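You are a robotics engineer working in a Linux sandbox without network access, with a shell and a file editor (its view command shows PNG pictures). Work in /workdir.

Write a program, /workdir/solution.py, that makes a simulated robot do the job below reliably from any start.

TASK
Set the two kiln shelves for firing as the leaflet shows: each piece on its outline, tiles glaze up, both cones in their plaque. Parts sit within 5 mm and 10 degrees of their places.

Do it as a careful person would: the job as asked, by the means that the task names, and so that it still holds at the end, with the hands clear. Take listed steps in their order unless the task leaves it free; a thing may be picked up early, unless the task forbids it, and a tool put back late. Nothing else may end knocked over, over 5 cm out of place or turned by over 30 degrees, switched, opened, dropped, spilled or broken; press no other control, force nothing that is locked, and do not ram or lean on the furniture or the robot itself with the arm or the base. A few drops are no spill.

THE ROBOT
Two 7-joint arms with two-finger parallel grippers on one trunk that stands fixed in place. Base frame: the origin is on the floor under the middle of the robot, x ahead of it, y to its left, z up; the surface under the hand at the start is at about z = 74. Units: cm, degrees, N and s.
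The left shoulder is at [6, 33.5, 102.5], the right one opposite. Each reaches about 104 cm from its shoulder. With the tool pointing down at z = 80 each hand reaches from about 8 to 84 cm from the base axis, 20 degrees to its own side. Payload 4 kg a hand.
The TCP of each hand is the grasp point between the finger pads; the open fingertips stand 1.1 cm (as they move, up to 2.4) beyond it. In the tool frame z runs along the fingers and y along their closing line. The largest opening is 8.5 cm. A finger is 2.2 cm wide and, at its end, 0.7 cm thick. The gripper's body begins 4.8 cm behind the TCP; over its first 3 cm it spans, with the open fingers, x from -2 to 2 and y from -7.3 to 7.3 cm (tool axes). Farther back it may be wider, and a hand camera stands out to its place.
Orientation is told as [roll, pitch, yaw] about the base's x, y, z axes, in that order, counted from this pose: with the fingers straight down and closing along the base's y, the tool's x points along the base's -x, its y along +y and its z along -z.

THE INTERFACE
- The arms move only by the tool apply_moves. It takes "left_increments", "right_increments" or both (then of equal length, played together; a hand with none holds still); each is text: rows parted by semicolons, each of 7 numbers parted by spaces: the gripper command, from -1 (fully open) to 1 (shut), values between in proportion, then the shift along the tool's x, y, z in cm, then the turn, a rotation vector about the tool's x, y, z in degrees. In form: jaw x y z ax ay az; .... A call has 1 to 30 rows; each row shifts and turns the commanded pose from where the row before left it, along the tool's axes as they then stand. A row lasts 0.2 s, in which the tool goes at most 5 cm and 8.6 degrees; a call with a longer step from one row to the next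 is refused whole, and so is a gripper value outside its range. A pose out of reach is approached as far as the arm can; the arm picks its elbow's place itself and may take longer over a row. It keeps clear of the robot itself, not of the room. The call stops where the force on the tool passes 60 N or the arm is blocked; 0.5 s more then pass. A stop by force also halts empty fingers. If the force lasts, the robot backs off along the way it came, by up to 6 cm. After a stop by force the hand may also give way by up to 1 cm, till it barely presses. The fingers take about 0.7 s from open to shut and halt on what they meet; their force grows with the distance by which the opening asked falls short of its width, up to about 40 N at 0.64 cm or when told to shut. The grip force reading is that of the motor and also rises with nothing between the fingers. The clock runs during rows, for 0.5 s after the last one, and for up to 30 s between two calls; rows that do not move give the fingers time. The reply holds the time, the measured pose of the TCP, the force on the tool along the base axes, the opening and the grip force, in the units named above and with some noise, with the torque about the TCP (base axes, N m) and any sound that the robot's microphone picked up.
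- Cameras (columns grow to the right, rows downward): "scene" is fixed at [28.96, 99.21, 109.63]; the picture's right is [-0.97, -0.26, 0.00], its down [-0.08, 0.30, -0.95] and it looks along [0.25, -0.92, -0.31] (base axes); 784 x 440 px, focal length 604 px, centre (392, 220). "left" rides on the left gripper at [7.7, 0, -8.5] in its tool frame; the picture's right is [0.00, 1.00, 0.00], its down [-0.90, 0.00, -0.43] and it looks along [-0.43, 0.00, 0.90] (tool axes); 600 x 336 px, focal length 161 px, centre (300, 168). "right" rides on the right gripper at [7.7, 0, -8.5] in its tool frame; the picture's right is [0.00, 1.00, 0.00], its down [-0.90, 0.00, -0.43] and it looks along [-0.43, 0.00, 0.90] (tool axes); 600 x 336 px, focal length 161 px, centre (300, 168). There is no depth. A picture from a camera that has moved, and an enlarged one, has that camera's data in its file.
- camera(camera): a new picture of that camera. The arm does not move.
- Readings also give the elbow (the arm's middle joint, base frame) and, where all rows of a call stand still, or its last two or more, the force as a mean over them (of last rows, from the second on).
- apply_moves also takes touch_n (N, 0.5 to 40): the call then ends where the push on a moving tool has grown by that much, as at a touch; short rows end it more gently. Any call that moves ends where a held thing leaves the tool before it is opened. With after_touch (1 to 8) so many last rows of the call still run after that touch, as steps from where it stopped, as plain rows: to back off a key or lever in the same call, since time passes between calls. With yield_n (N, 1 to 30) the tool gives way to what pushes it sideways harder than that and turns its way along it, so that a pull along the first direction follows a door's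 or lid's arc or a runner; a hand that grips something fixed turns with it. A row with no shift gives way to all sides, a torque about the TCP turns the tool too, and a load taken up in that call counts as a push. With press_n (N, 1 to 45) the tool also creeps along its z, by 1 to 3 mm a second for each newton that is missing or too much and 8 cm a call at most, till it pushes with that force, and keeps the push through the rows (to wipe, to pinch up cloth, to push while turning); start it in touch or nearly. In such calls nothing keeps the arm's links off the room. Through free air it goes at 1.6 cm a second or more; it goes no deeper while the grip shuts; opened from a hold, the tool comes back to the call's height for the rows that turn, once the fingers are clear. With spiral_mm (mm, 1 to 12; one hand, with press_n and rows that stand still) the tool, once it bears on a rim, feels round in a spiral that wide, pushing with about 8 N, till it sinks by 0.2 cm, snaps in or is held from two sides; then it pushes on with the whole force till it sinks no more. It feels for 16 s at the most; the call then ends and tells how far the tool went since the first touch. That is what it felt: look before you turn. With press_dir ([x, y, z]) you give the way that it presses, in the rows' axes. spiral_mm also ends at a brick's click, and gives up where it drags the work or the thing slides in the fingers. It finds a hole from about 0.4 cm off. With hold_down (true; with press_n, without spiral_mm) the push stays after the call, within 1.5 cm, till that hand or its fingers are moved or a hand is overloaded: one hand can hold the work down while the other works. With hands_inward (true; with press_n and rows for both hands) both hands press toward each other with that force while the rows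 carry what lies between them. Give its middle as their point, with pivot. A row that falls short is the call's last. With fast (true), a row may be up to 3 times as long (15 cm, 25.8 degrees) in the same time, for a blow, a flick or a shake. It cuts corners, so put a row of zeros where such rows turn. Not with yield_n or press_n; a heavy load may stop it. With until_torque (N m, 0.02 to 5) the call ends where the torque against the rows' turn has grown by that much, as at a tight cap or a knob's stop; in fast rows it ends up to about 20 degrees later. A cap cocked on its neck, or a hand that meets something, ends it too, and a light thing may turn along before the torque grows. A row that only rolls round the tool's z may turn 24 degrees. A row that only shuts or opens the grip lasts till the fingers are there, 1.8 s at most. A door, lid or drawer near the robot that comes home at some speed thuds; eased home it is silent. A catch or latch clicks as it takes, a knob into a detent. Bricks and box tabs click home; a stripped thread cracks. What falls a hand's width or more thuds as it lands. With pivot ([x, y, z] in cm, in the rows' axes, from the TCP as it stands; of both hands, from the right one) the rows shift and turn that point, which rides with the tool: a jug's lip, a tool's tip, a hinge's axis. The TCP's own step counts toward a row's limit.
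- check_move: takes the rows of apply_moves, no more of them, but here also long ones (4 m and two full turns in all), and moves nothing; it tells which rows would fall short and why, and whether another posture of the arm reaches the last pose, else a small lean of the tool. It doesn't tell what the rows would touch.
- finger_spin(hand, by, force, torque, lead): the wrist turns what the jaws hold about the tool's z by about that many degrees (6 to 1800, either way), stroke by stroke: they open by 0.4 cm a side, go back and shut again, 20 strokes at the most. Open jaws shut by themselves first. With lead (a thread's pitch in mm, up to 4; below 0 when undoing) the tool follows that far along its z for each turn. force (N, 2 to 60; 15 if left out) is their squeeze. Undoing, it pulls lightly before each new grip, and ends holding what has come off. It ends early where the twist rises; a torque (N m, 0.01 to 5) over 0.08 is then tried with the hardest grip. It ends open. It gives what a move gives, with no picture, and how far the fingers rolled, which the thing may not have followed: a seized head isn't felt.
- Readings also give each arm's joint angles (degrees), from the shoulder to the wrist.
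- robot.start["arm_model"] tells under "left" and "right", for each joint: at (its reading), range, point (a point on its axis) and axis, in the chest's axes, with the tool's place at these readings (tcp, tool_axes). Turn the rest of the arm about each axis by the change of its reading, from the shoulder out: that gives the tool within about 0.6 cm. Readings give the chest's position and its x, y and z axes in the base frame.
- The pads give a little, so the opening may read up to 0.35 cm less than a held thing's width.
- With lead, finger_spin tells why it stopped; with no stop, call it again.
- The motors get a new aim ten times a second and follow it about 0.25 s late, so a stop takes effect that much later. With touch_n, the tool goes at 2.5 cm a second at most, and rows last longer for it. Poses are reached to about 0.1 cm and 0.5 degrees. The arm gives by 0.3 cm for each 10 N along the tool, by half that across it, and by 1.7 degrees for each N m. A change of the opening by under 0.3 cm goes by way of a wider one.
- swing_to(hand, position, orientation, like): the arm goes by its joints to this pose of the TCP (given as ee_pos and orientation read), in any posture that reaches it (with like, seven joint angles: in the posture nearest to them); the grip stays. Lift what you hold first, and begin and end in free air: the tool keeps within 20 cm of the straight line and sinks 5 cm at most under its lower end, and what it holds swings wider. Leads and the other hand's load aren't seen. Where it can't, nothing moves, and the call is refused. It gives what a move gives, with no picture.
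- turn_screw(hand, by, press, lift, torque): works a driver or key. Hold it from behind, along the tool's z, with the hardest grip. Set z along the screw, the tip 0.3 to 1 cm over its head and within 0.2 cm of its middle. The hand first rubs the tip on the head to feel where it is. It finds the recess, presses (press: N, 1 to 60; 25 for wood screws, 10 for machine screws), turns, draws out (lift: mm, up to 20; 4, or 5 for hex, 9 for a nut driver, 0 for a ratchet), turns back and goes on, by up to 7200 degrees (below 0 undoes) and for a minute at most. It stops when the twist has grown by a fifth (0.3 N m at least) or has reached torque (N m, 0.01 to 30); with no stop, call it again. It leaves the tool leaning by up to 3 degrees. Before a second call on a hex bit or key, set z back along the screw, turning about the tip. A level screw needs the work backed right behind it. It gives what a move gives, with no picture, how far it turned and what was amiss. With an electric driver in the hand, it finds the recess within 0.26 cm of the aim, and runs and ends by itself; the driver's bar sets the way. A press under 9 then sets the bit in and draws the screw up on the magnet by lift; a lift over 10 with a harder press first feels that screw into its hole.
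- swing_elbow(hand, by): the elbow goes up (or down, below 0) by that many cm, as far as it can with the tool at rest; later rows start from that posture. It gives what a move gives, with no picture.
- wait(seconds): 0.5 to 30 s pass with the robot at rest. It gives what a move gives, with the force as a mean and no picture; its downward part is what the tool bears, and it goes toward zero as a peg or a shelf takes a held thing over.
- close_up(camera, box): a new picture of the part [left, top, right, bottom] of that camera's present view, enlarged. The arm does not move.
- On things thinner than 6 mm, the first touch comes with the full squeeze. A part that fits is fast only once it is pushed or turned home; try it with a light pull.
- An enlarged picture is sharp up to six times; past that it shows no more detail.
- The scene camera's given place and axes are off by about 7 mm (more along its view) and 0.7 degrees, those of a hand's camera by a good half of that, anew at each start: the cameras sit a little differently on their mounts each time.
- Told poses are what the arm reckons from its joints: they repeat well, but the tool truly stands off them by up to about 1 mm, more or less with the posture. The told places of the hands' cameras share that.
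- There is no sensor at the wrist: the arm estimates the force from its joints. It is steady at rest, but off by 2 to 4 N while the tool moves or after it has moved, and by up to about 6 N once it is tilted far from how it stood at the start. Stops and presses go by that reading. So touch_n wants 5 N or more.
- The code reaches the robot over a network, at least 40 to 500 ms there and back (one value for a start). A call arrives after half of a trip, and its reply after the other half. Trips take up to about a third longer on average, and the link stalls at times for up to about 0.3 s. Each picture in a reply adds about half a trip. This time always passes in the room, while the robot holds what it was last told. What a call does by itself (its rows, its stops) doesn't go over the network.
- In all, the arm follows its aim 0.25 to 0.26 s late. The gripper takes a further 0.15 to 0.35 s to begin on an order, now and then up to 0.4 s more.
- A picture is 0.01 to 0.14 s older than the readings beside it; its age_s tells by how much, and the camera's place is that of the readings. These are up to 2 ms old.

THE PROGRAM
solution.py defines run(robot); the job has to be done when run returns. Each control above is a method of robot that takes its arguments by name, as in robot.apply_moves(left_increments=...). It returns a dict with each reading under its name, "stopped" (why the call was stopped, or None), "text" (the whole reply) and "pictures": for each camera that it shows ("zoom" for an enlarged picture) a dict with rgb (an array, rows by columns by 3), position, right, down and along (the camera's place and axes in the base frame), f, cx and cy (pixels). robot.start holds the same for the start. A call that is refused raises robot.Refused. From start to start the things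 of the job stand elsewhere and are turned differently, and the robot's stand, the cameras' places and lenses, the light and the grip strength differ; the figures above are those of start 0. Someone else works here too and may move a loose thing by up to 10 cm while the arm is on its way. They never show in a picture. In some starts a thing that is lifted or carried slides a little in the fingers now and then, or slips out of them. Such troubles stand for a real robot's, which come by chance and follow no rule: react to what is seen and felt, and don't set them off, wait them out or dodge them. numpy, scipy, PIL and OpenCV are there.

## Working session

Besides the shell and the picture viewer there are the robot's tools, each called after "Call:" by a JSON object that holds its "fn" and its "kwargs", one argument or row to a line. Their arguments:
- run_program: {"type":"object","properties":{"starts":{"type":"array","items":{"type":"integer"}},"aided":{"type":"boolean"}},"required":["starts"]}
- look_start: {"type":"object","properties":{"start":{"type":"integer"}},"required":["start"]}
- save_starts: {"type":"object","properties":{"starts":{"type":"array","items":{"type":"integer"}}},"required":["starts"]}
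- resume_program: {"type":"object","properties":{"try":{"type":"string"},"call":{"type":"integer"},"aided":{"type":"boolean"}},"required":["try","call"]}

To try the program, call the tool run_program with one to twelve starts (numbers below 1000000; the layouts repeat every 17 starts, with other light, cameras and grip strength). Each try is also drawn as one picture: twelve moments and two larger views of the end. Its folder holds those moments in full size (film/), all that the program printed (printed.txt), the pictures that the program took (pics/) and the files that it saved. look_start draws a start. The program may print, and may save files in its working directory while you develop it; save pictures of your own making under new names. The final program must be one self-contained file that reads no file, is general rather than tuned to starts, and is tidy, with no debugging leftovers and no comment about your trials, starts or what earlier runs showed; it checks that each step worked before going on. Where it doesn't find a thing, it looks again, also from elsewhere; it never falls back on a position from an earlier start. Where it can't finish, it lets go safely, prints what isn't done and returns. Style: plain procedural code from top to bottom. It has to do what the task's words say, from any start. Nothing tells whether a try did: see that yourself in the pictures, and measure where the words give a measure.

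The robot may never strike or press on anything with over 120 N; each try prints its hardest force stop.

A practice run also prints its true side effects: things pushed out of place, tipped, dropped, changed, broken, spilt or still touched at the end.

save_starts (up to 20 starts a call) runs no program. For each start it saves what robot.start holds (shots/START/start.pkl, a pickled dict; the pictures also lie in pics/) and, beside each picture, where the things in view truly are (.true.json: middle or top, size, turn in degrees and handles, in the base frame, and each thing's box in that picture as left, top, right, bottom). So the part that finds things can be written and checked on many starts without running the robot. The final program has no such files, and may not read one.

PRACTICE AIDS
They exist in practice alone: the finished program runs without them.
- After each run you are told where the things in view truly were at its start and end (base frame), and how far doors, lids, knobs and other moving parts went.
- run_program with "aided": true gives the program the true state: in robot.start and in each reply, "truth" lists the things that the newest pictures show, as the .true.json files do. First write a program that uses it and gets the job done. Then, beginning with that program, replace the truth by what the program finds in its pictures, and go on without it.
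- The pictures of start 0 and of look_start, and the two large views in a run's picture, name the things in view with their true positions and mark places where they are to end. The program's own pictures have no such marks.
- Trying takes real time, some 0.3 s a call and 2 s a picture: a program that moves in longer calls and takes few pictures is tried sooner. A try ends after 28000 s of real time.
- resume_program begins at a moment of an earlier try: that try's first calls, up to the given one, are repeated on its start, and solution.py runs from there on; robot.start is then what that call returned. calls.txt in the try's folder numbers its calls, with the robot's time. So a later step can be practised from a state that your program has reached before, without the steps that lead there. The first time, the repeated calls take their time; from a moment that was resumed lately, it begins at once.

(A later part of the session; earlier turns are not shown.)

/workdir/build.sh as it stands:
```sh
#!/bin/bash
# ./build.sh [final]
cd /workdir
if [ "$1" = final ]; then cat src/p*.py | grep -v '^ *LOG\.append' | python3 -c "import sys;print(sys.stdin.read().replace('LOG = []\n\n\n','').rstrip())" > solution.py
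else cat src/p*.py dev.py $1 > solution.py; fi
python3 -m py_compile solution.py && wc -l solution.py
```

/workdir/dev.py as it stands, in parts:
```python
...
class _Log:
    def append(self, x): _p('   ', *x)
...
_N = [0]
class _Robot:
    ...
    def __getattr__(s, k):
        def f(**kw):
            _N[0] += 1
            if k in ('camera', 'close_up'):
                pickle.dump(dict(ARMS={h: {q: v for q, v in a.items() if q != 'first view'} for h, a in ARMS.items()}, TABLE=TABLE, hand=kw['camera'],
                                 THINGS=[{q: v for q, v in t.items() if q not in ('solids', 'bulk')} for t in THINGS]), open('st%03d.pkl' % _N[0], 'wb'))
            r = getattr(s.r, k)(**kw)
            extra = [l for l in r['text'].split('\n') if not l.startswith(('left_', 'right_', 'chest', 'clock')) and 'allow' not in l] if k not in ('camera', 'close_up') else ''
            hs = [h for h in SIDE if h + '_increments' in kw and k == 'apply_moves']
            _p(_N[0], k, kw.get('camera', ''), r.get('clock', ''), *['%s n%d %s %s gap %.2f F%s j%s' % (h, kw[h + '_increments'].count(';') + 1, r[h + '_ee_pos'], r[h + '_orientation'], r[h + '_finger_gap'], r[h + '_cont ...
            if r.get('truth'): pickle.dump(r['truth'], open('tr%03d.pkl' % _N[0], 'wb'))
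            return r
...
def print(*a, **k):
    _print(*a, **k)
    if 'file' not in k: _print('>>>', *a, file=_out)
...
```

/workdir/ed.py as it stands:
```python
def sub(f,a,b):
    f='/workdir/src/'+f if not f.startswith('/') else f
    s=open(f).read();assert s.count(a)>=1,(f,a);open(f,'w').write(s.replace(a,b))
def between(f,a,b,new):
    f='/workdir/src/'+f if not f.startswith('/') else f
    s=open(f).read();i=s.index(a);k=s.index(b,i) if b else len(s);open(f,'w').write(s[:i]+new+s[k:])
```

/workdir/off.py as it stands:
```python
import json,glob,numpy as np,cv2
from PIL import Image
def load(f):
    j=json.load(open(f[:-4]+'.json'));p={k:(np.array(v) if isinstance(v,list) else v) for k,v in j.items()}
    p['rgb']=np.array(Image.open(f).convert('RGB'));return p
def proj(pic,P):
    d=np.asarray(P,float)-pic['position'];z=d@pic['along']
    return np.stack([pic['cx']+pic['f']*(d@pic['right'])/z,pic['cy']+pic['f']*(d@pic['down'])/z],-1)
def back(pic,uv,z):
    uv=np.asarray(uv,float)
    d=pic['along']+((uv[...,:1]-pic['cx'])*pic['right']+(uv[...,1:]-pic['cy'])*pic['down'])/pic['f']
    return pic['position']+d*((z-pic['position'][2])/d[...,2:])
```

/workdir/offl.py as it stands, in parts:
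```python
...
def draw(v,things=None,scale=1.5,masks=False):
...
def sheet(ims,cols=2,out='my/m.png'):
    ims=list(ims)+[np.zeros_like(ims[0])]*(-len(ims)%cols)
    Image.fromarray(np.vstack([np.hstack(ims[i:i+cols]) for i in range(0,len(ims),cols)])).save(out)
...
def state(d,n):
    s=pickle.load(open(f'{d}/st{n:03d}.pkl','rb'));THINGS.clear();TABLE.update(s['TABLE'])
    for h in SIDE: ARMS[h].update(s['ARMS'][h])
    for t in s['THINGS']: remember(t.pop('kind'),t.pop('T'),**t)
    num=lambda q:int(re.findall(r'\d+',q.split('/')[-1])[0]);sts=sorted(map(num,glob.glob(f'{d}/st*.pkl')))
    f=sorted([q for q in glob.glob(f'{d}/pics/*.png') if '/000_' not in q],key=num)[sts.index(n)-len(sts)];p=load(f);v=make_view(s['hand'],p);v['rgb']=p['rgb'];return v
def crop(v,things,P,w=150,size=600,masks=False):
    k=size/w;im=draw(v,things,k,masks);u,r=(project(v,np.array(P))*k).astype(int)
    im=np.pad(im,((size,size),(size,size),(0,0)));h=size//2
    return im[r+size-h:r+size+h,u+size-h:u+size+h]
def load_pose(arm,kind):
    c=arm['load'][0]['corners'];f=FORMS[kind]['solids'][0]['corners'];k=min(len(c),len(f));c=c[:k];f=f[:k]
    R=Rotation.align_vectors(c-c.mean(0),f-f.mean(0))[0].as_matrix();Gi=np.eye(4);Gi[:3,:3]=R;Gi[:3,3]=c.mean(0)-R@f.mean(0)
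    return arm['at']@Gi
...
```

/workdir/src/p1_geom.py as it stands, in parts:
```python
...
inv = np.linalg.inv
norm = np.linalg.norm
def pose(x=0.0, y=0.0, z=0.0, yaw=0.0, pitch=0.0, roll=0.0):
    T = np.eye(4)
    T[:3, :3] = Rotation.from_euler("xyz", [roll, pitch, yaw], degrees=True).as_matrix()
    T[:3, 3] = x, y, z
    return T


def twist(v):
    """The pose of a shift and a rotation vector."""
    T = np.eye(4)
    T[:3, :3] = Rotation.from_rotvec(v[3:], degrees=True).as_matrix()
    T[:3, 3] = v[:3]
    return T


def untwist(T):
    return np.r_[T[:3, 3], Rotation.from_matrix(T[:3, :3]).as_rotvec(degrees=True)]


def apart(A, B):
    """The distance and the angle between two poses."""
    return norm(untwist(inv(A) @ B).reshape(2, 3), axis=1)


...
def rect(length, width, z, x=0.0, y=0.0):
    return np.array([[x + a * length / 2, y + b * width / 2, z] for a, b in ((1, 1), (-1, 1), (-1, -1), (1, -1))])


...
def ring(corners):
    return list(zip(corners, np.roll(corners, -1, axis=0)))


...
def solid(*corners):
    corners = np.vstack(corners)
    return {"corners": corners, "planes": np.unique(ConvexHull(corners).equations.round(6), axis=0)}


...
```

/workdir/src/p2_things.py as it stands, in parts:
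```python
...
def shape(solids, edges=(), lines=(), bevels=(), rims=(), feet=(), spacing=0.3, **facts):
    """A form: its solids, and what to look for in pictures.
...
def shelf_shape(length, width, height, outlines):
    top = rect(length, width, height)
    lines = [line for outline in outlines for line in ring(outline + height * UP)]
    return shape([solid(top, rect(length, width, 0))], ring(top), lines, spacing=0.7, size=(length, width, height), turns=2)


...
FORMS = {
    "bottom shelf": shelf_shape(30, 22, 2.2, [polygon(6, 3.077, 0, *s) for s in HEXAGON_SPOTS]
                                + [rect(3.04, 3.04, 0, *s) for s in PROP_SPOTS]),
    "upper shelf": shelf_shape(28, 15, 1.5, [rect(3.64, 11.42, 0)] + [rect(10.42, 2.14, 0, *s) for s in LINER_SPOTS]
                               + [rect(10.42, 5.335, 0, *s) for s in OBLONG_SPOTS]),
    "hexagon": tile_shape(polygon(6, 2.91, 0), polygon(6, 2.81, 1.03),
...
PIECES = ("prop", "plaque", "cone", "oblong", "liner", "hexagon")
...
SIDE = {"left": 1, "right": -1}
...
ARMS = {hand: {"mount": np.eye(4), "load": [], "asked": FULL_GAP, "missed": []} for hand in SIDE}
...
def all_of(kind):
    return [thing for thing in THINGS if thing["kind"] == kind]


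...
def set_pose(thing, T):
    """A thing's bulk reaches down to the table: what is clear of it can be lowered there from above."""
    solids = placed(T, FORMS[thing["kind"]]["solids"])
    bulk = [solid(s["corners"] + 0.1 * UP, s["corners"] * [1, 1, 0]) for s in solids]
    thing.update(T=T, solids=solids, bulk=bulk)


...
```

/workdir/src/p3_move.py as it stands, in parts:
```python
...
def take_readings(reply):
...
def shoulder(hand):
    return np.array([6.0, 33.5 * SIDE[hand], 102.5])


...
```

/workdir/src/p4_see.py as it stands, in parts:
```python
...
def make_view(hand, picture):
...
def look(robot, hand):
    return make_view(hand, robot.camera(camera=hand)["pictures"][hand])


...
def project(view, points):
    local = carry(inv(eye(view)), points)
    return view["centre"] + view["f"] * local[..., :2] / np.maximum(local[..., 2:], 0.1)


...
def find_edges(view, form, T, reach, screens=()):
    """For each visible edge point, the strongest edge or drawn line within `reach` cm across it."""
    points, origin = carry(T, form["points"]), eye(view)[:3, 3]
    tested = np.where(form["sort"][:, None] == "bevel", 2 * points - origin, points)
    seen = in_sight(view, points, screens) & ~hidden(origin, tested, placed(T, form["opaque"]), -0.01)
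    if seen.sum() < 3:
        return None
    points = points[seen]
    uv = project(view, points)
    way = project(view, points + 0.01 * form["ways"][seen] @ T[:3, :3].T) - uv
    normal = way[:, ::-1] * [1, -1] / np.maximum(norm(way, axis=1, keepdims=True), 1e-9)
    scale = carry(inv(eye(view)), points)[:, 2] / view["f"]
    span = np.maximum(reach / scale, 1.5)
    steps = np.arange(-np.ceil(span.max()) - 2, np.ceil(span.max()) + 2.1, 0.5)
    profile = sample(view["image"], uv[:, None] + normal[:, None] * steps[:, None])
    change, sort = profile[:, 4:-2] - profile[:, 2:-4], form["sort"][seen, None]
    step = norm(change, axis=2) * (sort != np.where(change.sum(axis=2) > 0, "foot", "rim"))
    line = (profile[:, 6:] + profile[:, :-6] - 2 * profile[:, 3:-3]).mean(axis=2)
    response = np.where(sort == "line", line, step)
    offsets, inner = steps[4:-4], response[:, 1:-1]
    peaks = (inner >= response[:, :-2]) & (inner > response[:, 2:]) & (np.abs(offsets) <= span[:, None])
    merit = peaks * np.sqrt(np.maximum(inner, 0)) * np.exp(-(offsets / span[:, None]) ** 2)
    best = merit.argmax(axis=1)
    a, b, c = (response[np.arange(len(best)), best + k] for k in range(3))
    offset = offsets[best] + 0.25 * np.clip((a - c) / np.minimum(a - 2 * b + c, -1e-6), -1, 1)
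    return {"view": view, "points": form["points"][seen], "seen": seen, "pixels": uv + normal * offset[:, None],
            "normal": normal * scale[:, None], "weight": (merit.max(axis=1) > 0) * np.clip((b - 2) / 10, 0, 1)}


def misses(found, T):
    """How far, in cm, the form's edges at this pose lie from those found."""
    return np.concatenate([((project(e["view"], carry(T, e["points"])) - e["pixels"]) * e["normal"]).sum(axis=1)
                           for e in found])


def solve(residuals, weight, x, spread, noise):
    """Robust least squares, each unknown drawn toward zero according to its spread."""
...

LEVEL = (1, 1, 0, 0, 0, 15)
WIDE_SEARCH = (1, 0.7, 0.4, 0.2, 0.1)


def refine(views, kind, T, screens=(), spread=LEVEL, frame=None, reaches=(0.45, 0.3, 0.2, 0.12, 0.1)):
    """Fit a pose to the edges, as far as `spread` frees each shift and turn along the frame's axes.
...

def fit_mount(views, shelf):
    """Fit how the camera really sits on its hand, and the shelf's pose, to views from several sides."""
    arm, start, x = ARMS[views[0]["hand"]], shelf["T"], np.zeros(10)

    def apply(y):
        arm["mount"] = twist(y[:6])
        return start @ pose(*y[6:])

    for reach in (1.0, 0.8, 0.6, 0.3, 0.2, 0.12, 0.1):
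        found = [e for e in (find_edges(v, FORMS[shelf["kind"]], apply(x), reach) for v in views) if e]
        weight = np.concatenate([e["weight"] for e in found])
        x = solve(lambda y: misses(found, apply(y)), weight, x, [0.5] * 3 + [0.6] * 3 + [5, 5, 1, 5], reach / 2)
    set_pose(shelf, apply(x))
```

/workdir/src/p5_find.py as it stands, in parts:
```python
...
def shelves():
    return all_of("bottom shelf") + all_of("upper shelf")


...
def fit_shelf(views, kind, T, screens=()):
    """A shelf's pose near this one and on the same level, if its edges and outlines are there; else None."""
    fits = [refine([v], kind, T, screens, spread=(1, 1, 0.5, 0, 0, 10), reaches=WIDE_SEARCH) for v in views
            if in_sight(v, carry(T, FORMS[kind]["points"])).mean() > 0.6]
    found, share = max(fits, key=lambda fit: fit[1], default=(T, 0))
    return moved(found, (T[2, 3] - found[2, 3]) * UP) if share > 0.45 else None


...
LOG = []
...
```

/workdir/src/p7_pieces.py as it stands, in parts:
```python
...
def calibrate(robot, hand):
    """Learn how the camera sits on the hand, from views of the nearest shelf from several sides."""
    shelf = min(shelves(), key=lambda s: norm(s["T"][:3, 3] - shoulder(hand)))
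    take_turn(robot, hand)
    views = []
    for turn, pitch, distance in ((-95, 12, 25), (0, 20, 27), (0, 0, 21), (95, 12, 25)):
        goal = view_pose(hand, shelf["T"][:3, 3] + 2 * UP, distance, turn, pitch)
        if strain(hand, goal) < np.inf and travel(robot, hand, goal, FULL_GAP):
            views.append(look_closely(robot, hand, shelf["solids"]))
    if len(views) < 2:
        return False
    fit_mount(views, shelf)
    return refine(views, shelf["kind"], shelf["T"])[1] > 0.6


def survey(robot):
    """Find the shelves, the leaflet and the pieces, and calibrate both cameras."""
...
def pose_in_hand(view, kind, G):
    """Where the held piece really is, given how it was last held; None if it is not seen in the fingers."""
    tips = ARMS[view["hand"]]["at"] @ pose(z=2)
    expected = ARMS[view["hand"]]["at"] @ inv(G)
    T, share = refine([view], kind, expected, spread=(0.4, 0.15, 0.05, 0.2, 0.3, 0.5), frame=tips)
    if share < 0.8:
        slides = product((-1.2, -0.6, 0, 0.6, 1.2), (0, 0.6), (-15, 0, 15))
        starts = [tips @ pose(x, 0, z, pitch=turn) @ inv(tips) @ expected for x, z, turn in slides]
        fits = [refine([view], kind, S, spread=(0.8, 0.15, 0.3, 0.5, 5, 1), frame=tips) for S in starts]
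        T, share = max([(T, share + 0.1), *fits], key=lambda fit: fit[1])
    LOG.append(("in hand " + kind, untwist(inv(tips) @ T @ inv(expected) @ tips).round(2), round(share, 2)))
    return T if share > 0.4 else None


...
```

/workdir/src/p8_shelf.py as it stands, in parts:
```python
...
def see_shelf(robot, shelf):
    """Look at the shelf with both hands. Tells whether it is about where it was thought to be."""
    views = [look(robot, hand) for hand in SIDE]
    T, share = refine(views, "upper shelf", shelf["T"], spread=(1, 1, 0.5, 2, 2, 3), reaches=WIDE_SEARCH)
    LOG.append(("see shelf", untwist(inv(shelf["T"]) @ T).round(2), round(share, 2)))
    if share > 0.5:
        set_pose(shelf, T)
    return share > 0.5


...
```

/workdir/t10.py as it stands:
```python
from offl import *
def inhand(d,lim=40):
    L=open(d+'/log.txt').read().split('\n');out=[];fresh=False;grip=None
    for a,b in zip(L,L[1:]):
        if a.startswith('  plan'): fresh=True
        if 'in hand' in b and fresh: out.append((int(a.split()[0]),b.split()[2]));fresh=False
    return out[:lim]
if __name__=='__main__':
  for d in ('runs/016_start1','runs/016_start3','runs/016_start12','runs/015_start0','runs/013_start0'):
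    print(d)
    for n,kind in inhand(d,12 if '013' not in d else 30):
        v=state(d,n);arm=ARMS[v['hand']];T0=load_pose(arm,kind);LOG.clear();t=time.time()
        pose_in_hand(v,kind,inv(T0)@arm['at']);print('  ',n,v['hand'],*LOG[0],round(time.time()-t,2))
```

View /workdir/my/m.png

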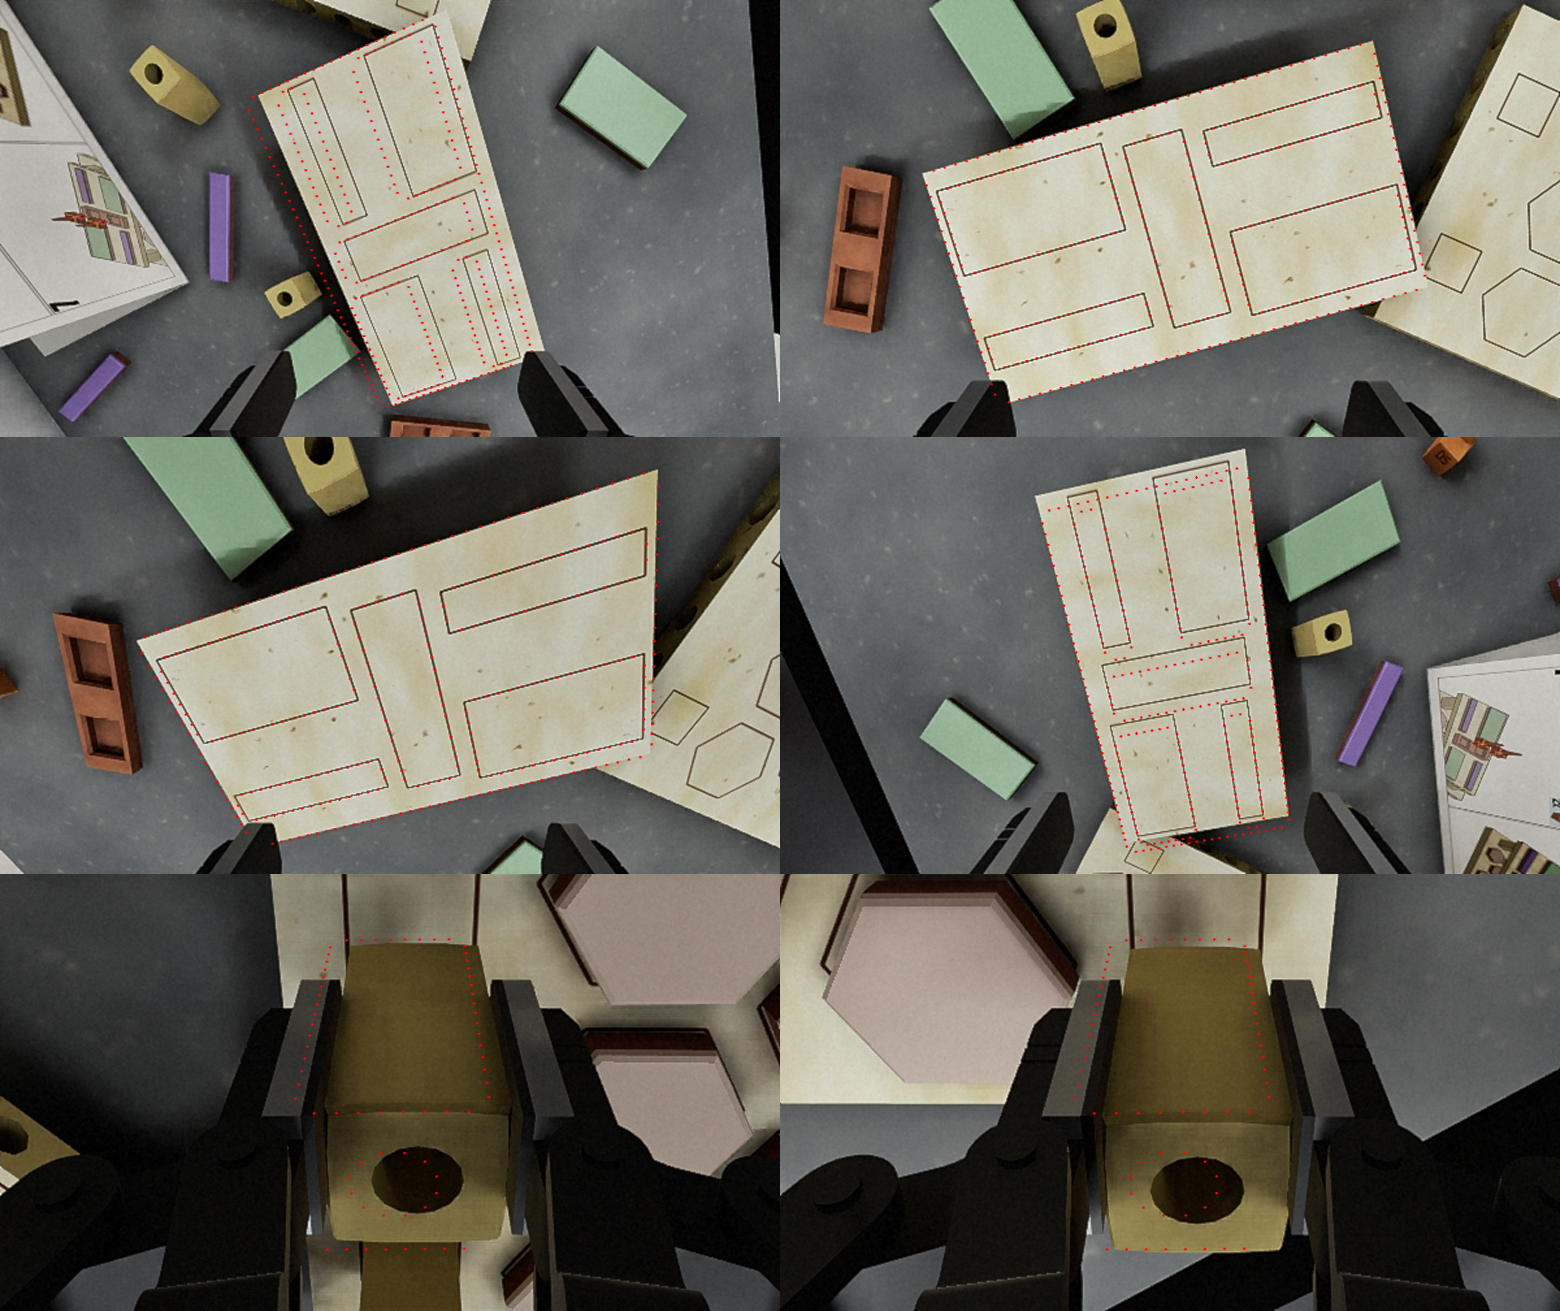

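```bash
cd /workdir && python3 - <<'E'
from ed import *
sub('p2_things.py','return shape([solid(top, rect(length, width, 0))], ring(top), lines, spacing=0.7, size=(length, width, height), turns=2)',
 'return shape([solid(top, rect(length, width, 0))], rims=ring(top), lines=lines, spacing=0.7,\n                 size=(length, width, height), turns=2)')
sub('p4_see.py','''LEVEL = (1, 1, 0, 0, 0, 15)
WIDE_SEARCH = (1, 0.7, 0.4, 0.2, 0.1)
''','''LEVEL = (1, 1, 0, 0, 0, 15)
''')
between('p4_see.py','def fit_mount',None,'''def refine_widely(views, kind, T, spread, screens=()):
    """The best of the fits begun at this pose and round about it."""
    best = T, 0.0
    for x, y in product((0, 1.1, -1.1), repeat=2):
        fit = refine(views, kind, T @ pose(x, y), screens, spread, reaches=(1, 0.7, 0.4, 0.2, 0.1))
        best = max(best, fit, key=lambda fit: fit[1])
        if best[1] > 0.88:
            break
    return best


def fit_mount(views, shelf):
    """Fit how the camera really sits on its hand, and the shelf's pose. Tells whether all the views then agree."""
    arm, kind, start, x = ARMS[views[0]["hand"]], shelf["kind"], shelf["T"], np.zeros(10)

    def apply(y):
        arm["mount"] = twist(y[:6])
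        return start @ pose(*y[6:])

    poses = [refine_widely([view], kind, apply(x), (1, 1, 1, 1, 1, 3))[0] for view in views]
    for reach, noise in ((0.15, 2), (0.3, 0.15), (0.2, 0.1), (0.12, 0.06), (0.1, 0.05)):
        found = [e for e in (find_edges(view, FORMS[kind], T, reach) for view, T in zip(views, poses)) if e]
        weight = np.concatenate([e["weight"] for e in found])
        x = solve(lambda y: misses(found, apply(y)), weight, x, [0.5] * 3 + [0.6] * 3 + [5, 5, 1, 5], noise)
        poses = [apply(x)] * len(views)
    set_pose(shelf, poses[0])
    fits = [refine([view], kind, shelf["T"]) for view in views]
    LOG.append(("mount", x.round(2), [(apart(T, shelf["T"])[0].round(2), share.round(2)) for T, share in fits]))
    return all(share > 0.7 and apart(T, shelf["T"])[0] < 0.25 for T, share in fits)


''')
sub('p5_find.py','''    fits = [refine([v], kind, T, screens, spread=(1, 1, 0.5, 0, 0, 10), reaches=WIDE_SEARCH) for v in views
''','''    fits = [refine_widely([v], kind, T, (1, 1, 0.5, 0, 0, 10), screens) for v in views
''')
sub('p8_shelf.py','refine(views, "upper shelf", shelf["T"], spread=(1, 1, 0.5, 2, 2, 3), reaches=WIDE_SEARCH)','refine_widely(views, "upper shelf", shelf["T"], (1, 1, 0.5, 2, 2, 3))')
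sub('p7_pieces.py','''    if len(views) < 2:
        return False
    fit_mount(views, shelf)
    return refine(views, shelf["kind"], shelf["T"])[1] > 0.6
''','''    return len(views) > 2 and fit_mount(views, shelf)
''')
sub('p7_pieces.py','((-95, 12, 25), (0, 20, 27), (0, 0, 21), (95, 12, 25))','((-95, 12, 24), (0, 20, 29), (0, 0, 18), (95, 12, 22))')
sub('p7_pieces.py','''        slides = product((-1.2, -0.6, 0, 0.6, 1.2), (0, 0.6), (-15, 0, 15))
        starts = [tips @ pose(x, 0, z, pitch=turn) @ inv(tips) @ expected for x, z, turn in slides]
        fits = [refine([view], kind, S, spread=(0.8, 0.15, 0.3, 0.5, 5, 1), frame=tips) for S in starts]
        T, share = max([(T, share + 0.1), *fits], key=lambda fit: fit[1])
''','''        slides = product((-1.2, -0.6, 0, 0.6, 1.2), (0, 0.6), (-15, 0, 15))
        starts = [tips @ pose(x, 0, z, pitch=turn) @ inv(tips) @ expected for x, z, turn in slides]
        fits = [refine([view], kind, S, spread=(0.8, 0.15, 0.3, 0.5, 5, 1), frame=tips) for S in starts]
        T, share = max([(T, share + 0.1), *fits], key=lambda fit: fit[1] - apart(fit[0], expected) @ [0.1, 0.01])
''')
E
cat > t8.py <<'E'
from offl import *
for d in ('runs/016_start1','runs/016_start3','runs/016_start12'):
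  L=open(d+'/log.txt').read().split('\n')
  for hand in SIDE:
    ns=[int(a.split()[0]) for a in L if 'close_up '+hand in a][:4]
    vs=[state(d,n) for n in ns];s=min(shelves(),key=lambda s: norm(s["T"][:3, 3] - shoulder(hand)));LOG.clear();t=time.time()
    print(d,hand,fit_mount(vs,s),s['T'][:3,3].round(2),LOG[0][1],np.array(LOG[0][2]).tolist(),round(time.time()-t,2))
E
python3 t8.py; python3 t10.py | grep -A20 013_
```

```text
runs/016_start1 left True [51.5  22.08 77.33] [-0.43 -0.13  0.45  0.14 -0.05 -0.11  0.42 -0.24 -0.17  0.09] [[0.0, 1.0], [0.0, 1.0], [0.0, 1.0], [0.0, 1.0]] 0.18
runs/016_start1 right True [ 53.9  -11.04  73.97] [-0.22 -0.34 -0.35 -0.51  0.44 -0.04 -0.04  0.02 -0.03  0.02] [[0.01, 1.0], [0.01, 1.0], [0.01, 1.0], [0.01, 1.0]] 0.15
runs/016_start3 left True [52.88 20.93 77.37] [-0.11  0.29  0.96 -0.29 -0.24  0.31  0.19  0.75 -0.13 -0.42] [[0.02, 1.0], [0.01, 1.0], [0.03, 1.0], [0.02, 1.0]] 0.16
runs/016_start3 right True [43.05 -9.26 73.87] [-0.04  0.36  0.67  0.28  0.05  0.32 -0.32  0.34 -0.13 -0.27] [[0.0, 1.0], [0.0, 1.0], [0.0, 1.0], [0.0, 1.0]] 0.14
runs/016_start12 left True [51.17 12.59 77.39] [ 0.05 -0.05 -0.79  0.08  0.09  0.22 -0.12 -0.47 -0.11 -0.16] [[0.0, 1.0], [0.0, 1.0], [0.01, 1.0], [0.0, 1.0]] 0.16
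runs/016_start12 right True [ 50.54 -25.41  74.02] [ 0.18 -0.37  0.23 -0.03 -0.07  0.54  0.32 -0.39  0.02 -0.22] [[0.01, 1.0], [0.02, 1.0], [0.01, 1.0], [0.02, 1.0]] 0.21
runs/013_start0
   43 right in hand hexagon [ 0.17  0.04  0.   -0.   -0.01 -0.06] 0.94 0.01
   55 right in hand hexagon [ 0.17  0.04 -0.01  0.   -0.03 -0.04] 0.96 0.01
   67 right in hand hexagon [ 0.11  0.03 -0.02  0.01 -0.07 -0.01] 0.93 0.01
   79 right in hand hexagon [ 0.12  0.03  0.01  0.02  0.01 -0.01] 0.94 0.01
   91 right in hand hexagon [ 0.11  0.03 -0.02  0.01 -0.07 -0.03] 0.91 0.01
   103 right in hand hexagon [ 0.05  0.04 -0.04 -0.   -0.1   0.01] 1.0 0.01
   115 right in hand hexagon [ 0.3   0.03 -0.3   0.07  1.02  0.07] 0.94 0.24
   125 right in hand hexagon [ 0.19  0.03  0.01  0.01  0.02 -0.08] 0.96 0.01
   137 right in hand hexagon [  0.46   0.04  -0.1   -0.01 -13.18   0.18] 0.95 0.24
   147 right in hand prop [ 0.03  0.03  0.01  0.02  0.02 -0.01] 0.99 0.01
   160 left in hand prop [-0.03 -0.11  0.03 -0.02  0.06 -0.06] 0.95 0.01
   170 left in hand prop [-0.06 -0.13  0.02  0.01 -0.02 -0.02] 0.95 0.02
   181 right in hand prop [-0.06  0.03  0.01  0.05  0.03 -0.06] 0.93 0.01
   226 left in hand plaque [-0.29 -0.13  0.05 -0.    0.03  0.02] 0.87 0.01
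   239 right in hand plaque [ 0.11  0.04 -0.1   0.   -0.14 -0.05] 0.91 0.01
   250 left in hand liner [-0.07 -0.08  0.   -0.   -0.   -0.33] 0.8 0.27
```

```bash
cd /workdir && cat > t8.py <<'E'
from offl import *
ims=[]
for d,n,kind in (('013_start0',115,'hexagon'),('013_start0',137,'hexagon'),('013_start0',250,'liner'),('016_start12',228,'hexagon')):
    v=state('runs/'+d,n);arm=ARMS[v['hand']];T0=load_pose(arm,kind);tips=arm['at']@pose(z=2)
    T1,sh=refine([v], kind, T0, spread=(0.4, 0.15, 0.05, 0.2, 0.3, 0.5), frame=tips);print(sh,untwist(inv(tips)@T1@inv(T0)@tips).round(2))
    T=pose_in_hand(v,kind,inv(T0)@arm['at'])
    for S in (T0,T1,T): ims.append(crop(v,[{'kind':kind,'T':S}],T0[:3,3],v['f']*(.62 if kind=='hexagon' else 1),450))
sheet(ims,3)
E
python3 t8.py
```

```text
0.7777777777777778 [ 0.13  0.04 -0.08  0.   -0.14  0.02]
0.5370370370370371 [ 0.13  0.02 -0.02 -0.   -0.03  0.01]
0.696078431372549 [-0.07 -0.08  0.   -0.   -0.   -0.33]
0.7555555555555555 [ 0.18  0.1   0.01  0.01  0.01 -0.01]
```

View /workdir/my/m.png

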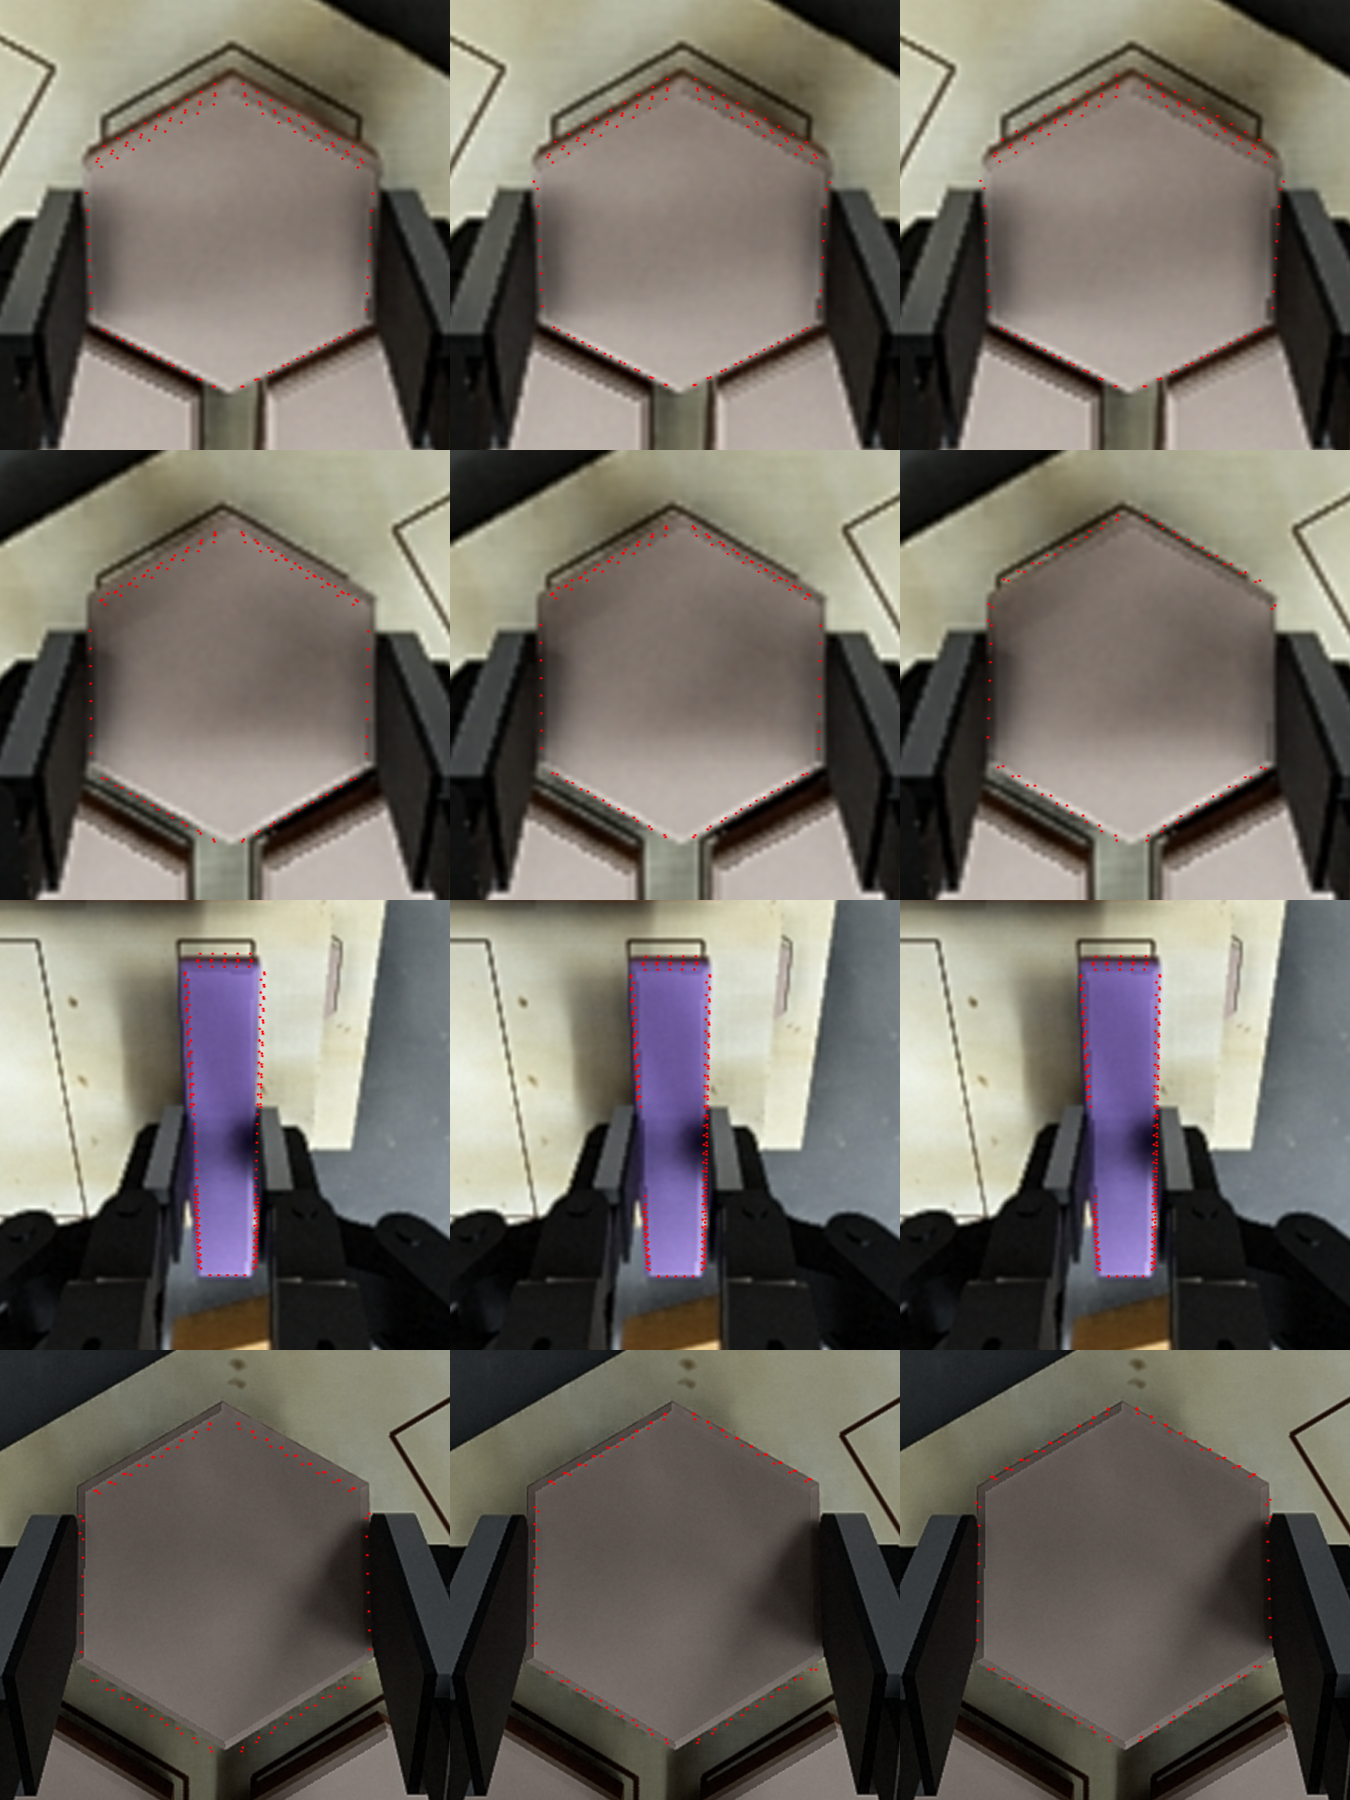

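```bash
cd /workdir && python3 - <<'E'
from ed import *
sub('p4_see.py','''    step = norm(change, axis=2) * (sort != np.where(change.sum(axis=2) > 0, "foot", "rim"))
''','''    edge_on = np.abs(((project(view, points + 0.7 * T[:3, 2]) - uv) * normal).sum(axis=1, keepdims=True)) < 2.5
    step = norm(change, axis=2) * (edge_on | (sort != np.where(change.sum(axis=2) > 0, "foot", "rim")))
''')
E
python3 t10.py | awk '$0 ~ /runs/ || $(NF-1)<0.9 || $NF>0.1'
cat > t8.py <<'E'
from offl import *
ims=[]
for s in (12,1,3):
    ims.append(np.array(Image.open(f'shots/{s}/pics/000_scene.png').convert('RGB')))
v=state('runs/016_start12',14);ims.append(cv2.resize(draw(v,None,1),(784,440)))
sheet(ims,2)
E
python3 t8.py
```

```text
runs/016_start1
runs/016_start3
   133 right in hand hexagon [ 0.42 -0.15 -0.04  0.   -0.03  0.  ] 0.83 0.01
   226 left in hand prop [-0.32  0.33  0.38  0.06  0.41  0.12] 0.98 0.28
runs/016_start12
   228 right in hand hexagon [ 0.32 -0.02 -0.06  0.01  0.02 -0.01] 1.0 0.28
runs/015_start0
runs/013_start0
   115 right in hand hexagon [ 0.21  0.02 -0.18  0.02 -0.67  0.09] 0.9 0.26
   137 right in hand hexagon [ 0.45  0.04 -0.19 -0.02 -5.66  0.15] 0.96 0.23
   226 left in hand plaque [-0.29 -0.13  0.05 -0.    0.03  0.02] 0.87 0.01
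   250 left in hand liner [-0.06 -0.08  0.01 -0.    0.01 -0.35] 0.85 0.01
```

View /workdir/my/m.png

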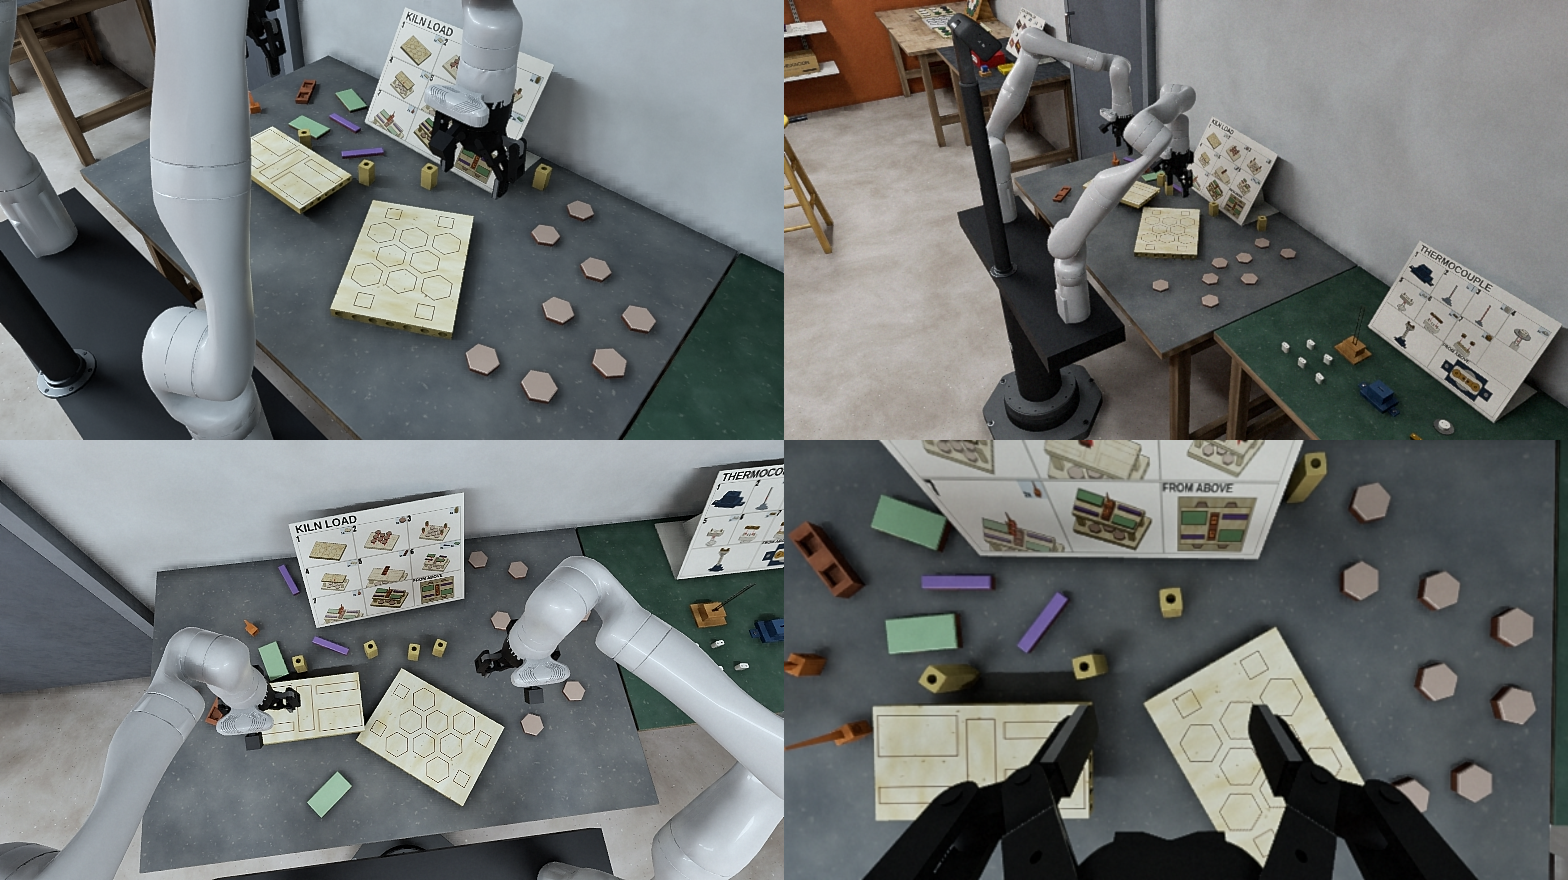

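```bash
cd /workdir && python3 - <<'E'
from ed import *
sub('p7_pieces.py','''        slides = product((-1.2, -0.6, 0, 0.6, 1.2), (0, 0.6), (-15, 0, 15))
        starts = [tips @ pose(x, 0, z, pitch=turn) @ inv(tips) @ expected for x, z, turn in slides]
        fits = [refine([view], kind, S, spread=(0.8, 0.15, 0.3, 0.5, 5, 1), frame=tips) for S in starts]
''','''        fits = [refine([view], kind, tips @ pose(x, 0, z, pitch=turn) @ inv(tips) @ expected,
                       spread=(0.8, 0.15, 0.3, 0.3, 0.3 + abs(turn) / 3, 0.5), frame=tips)
                for x, z, turn in product((-1.2, -0.6, 0, 0.6, 1.2), (0, 0.6), (-15, 0, 15))]
''')
sub('/workdir/dev.py','''            _N[0] += 1
''','''            _N[0] += 1
            if _N[0] > 900: raise SystemExit('call cap')
''')
E
cat > x1.py <<'E'
def _run(robot):
    take_readings(robot.start)
    for hand, arm in ARMS.items():
        arm["aim"] = arm["at"]
        arm["first view"] = make_view(hand, robot.start["pictures"][hand])
    ok = survey(robot)
    look(robot, 'right')
    print(ok, [(k, len(all_of(k))) for k in PIECES])
E
./build.sh x1.py
```

```text
1622 solution.py
```

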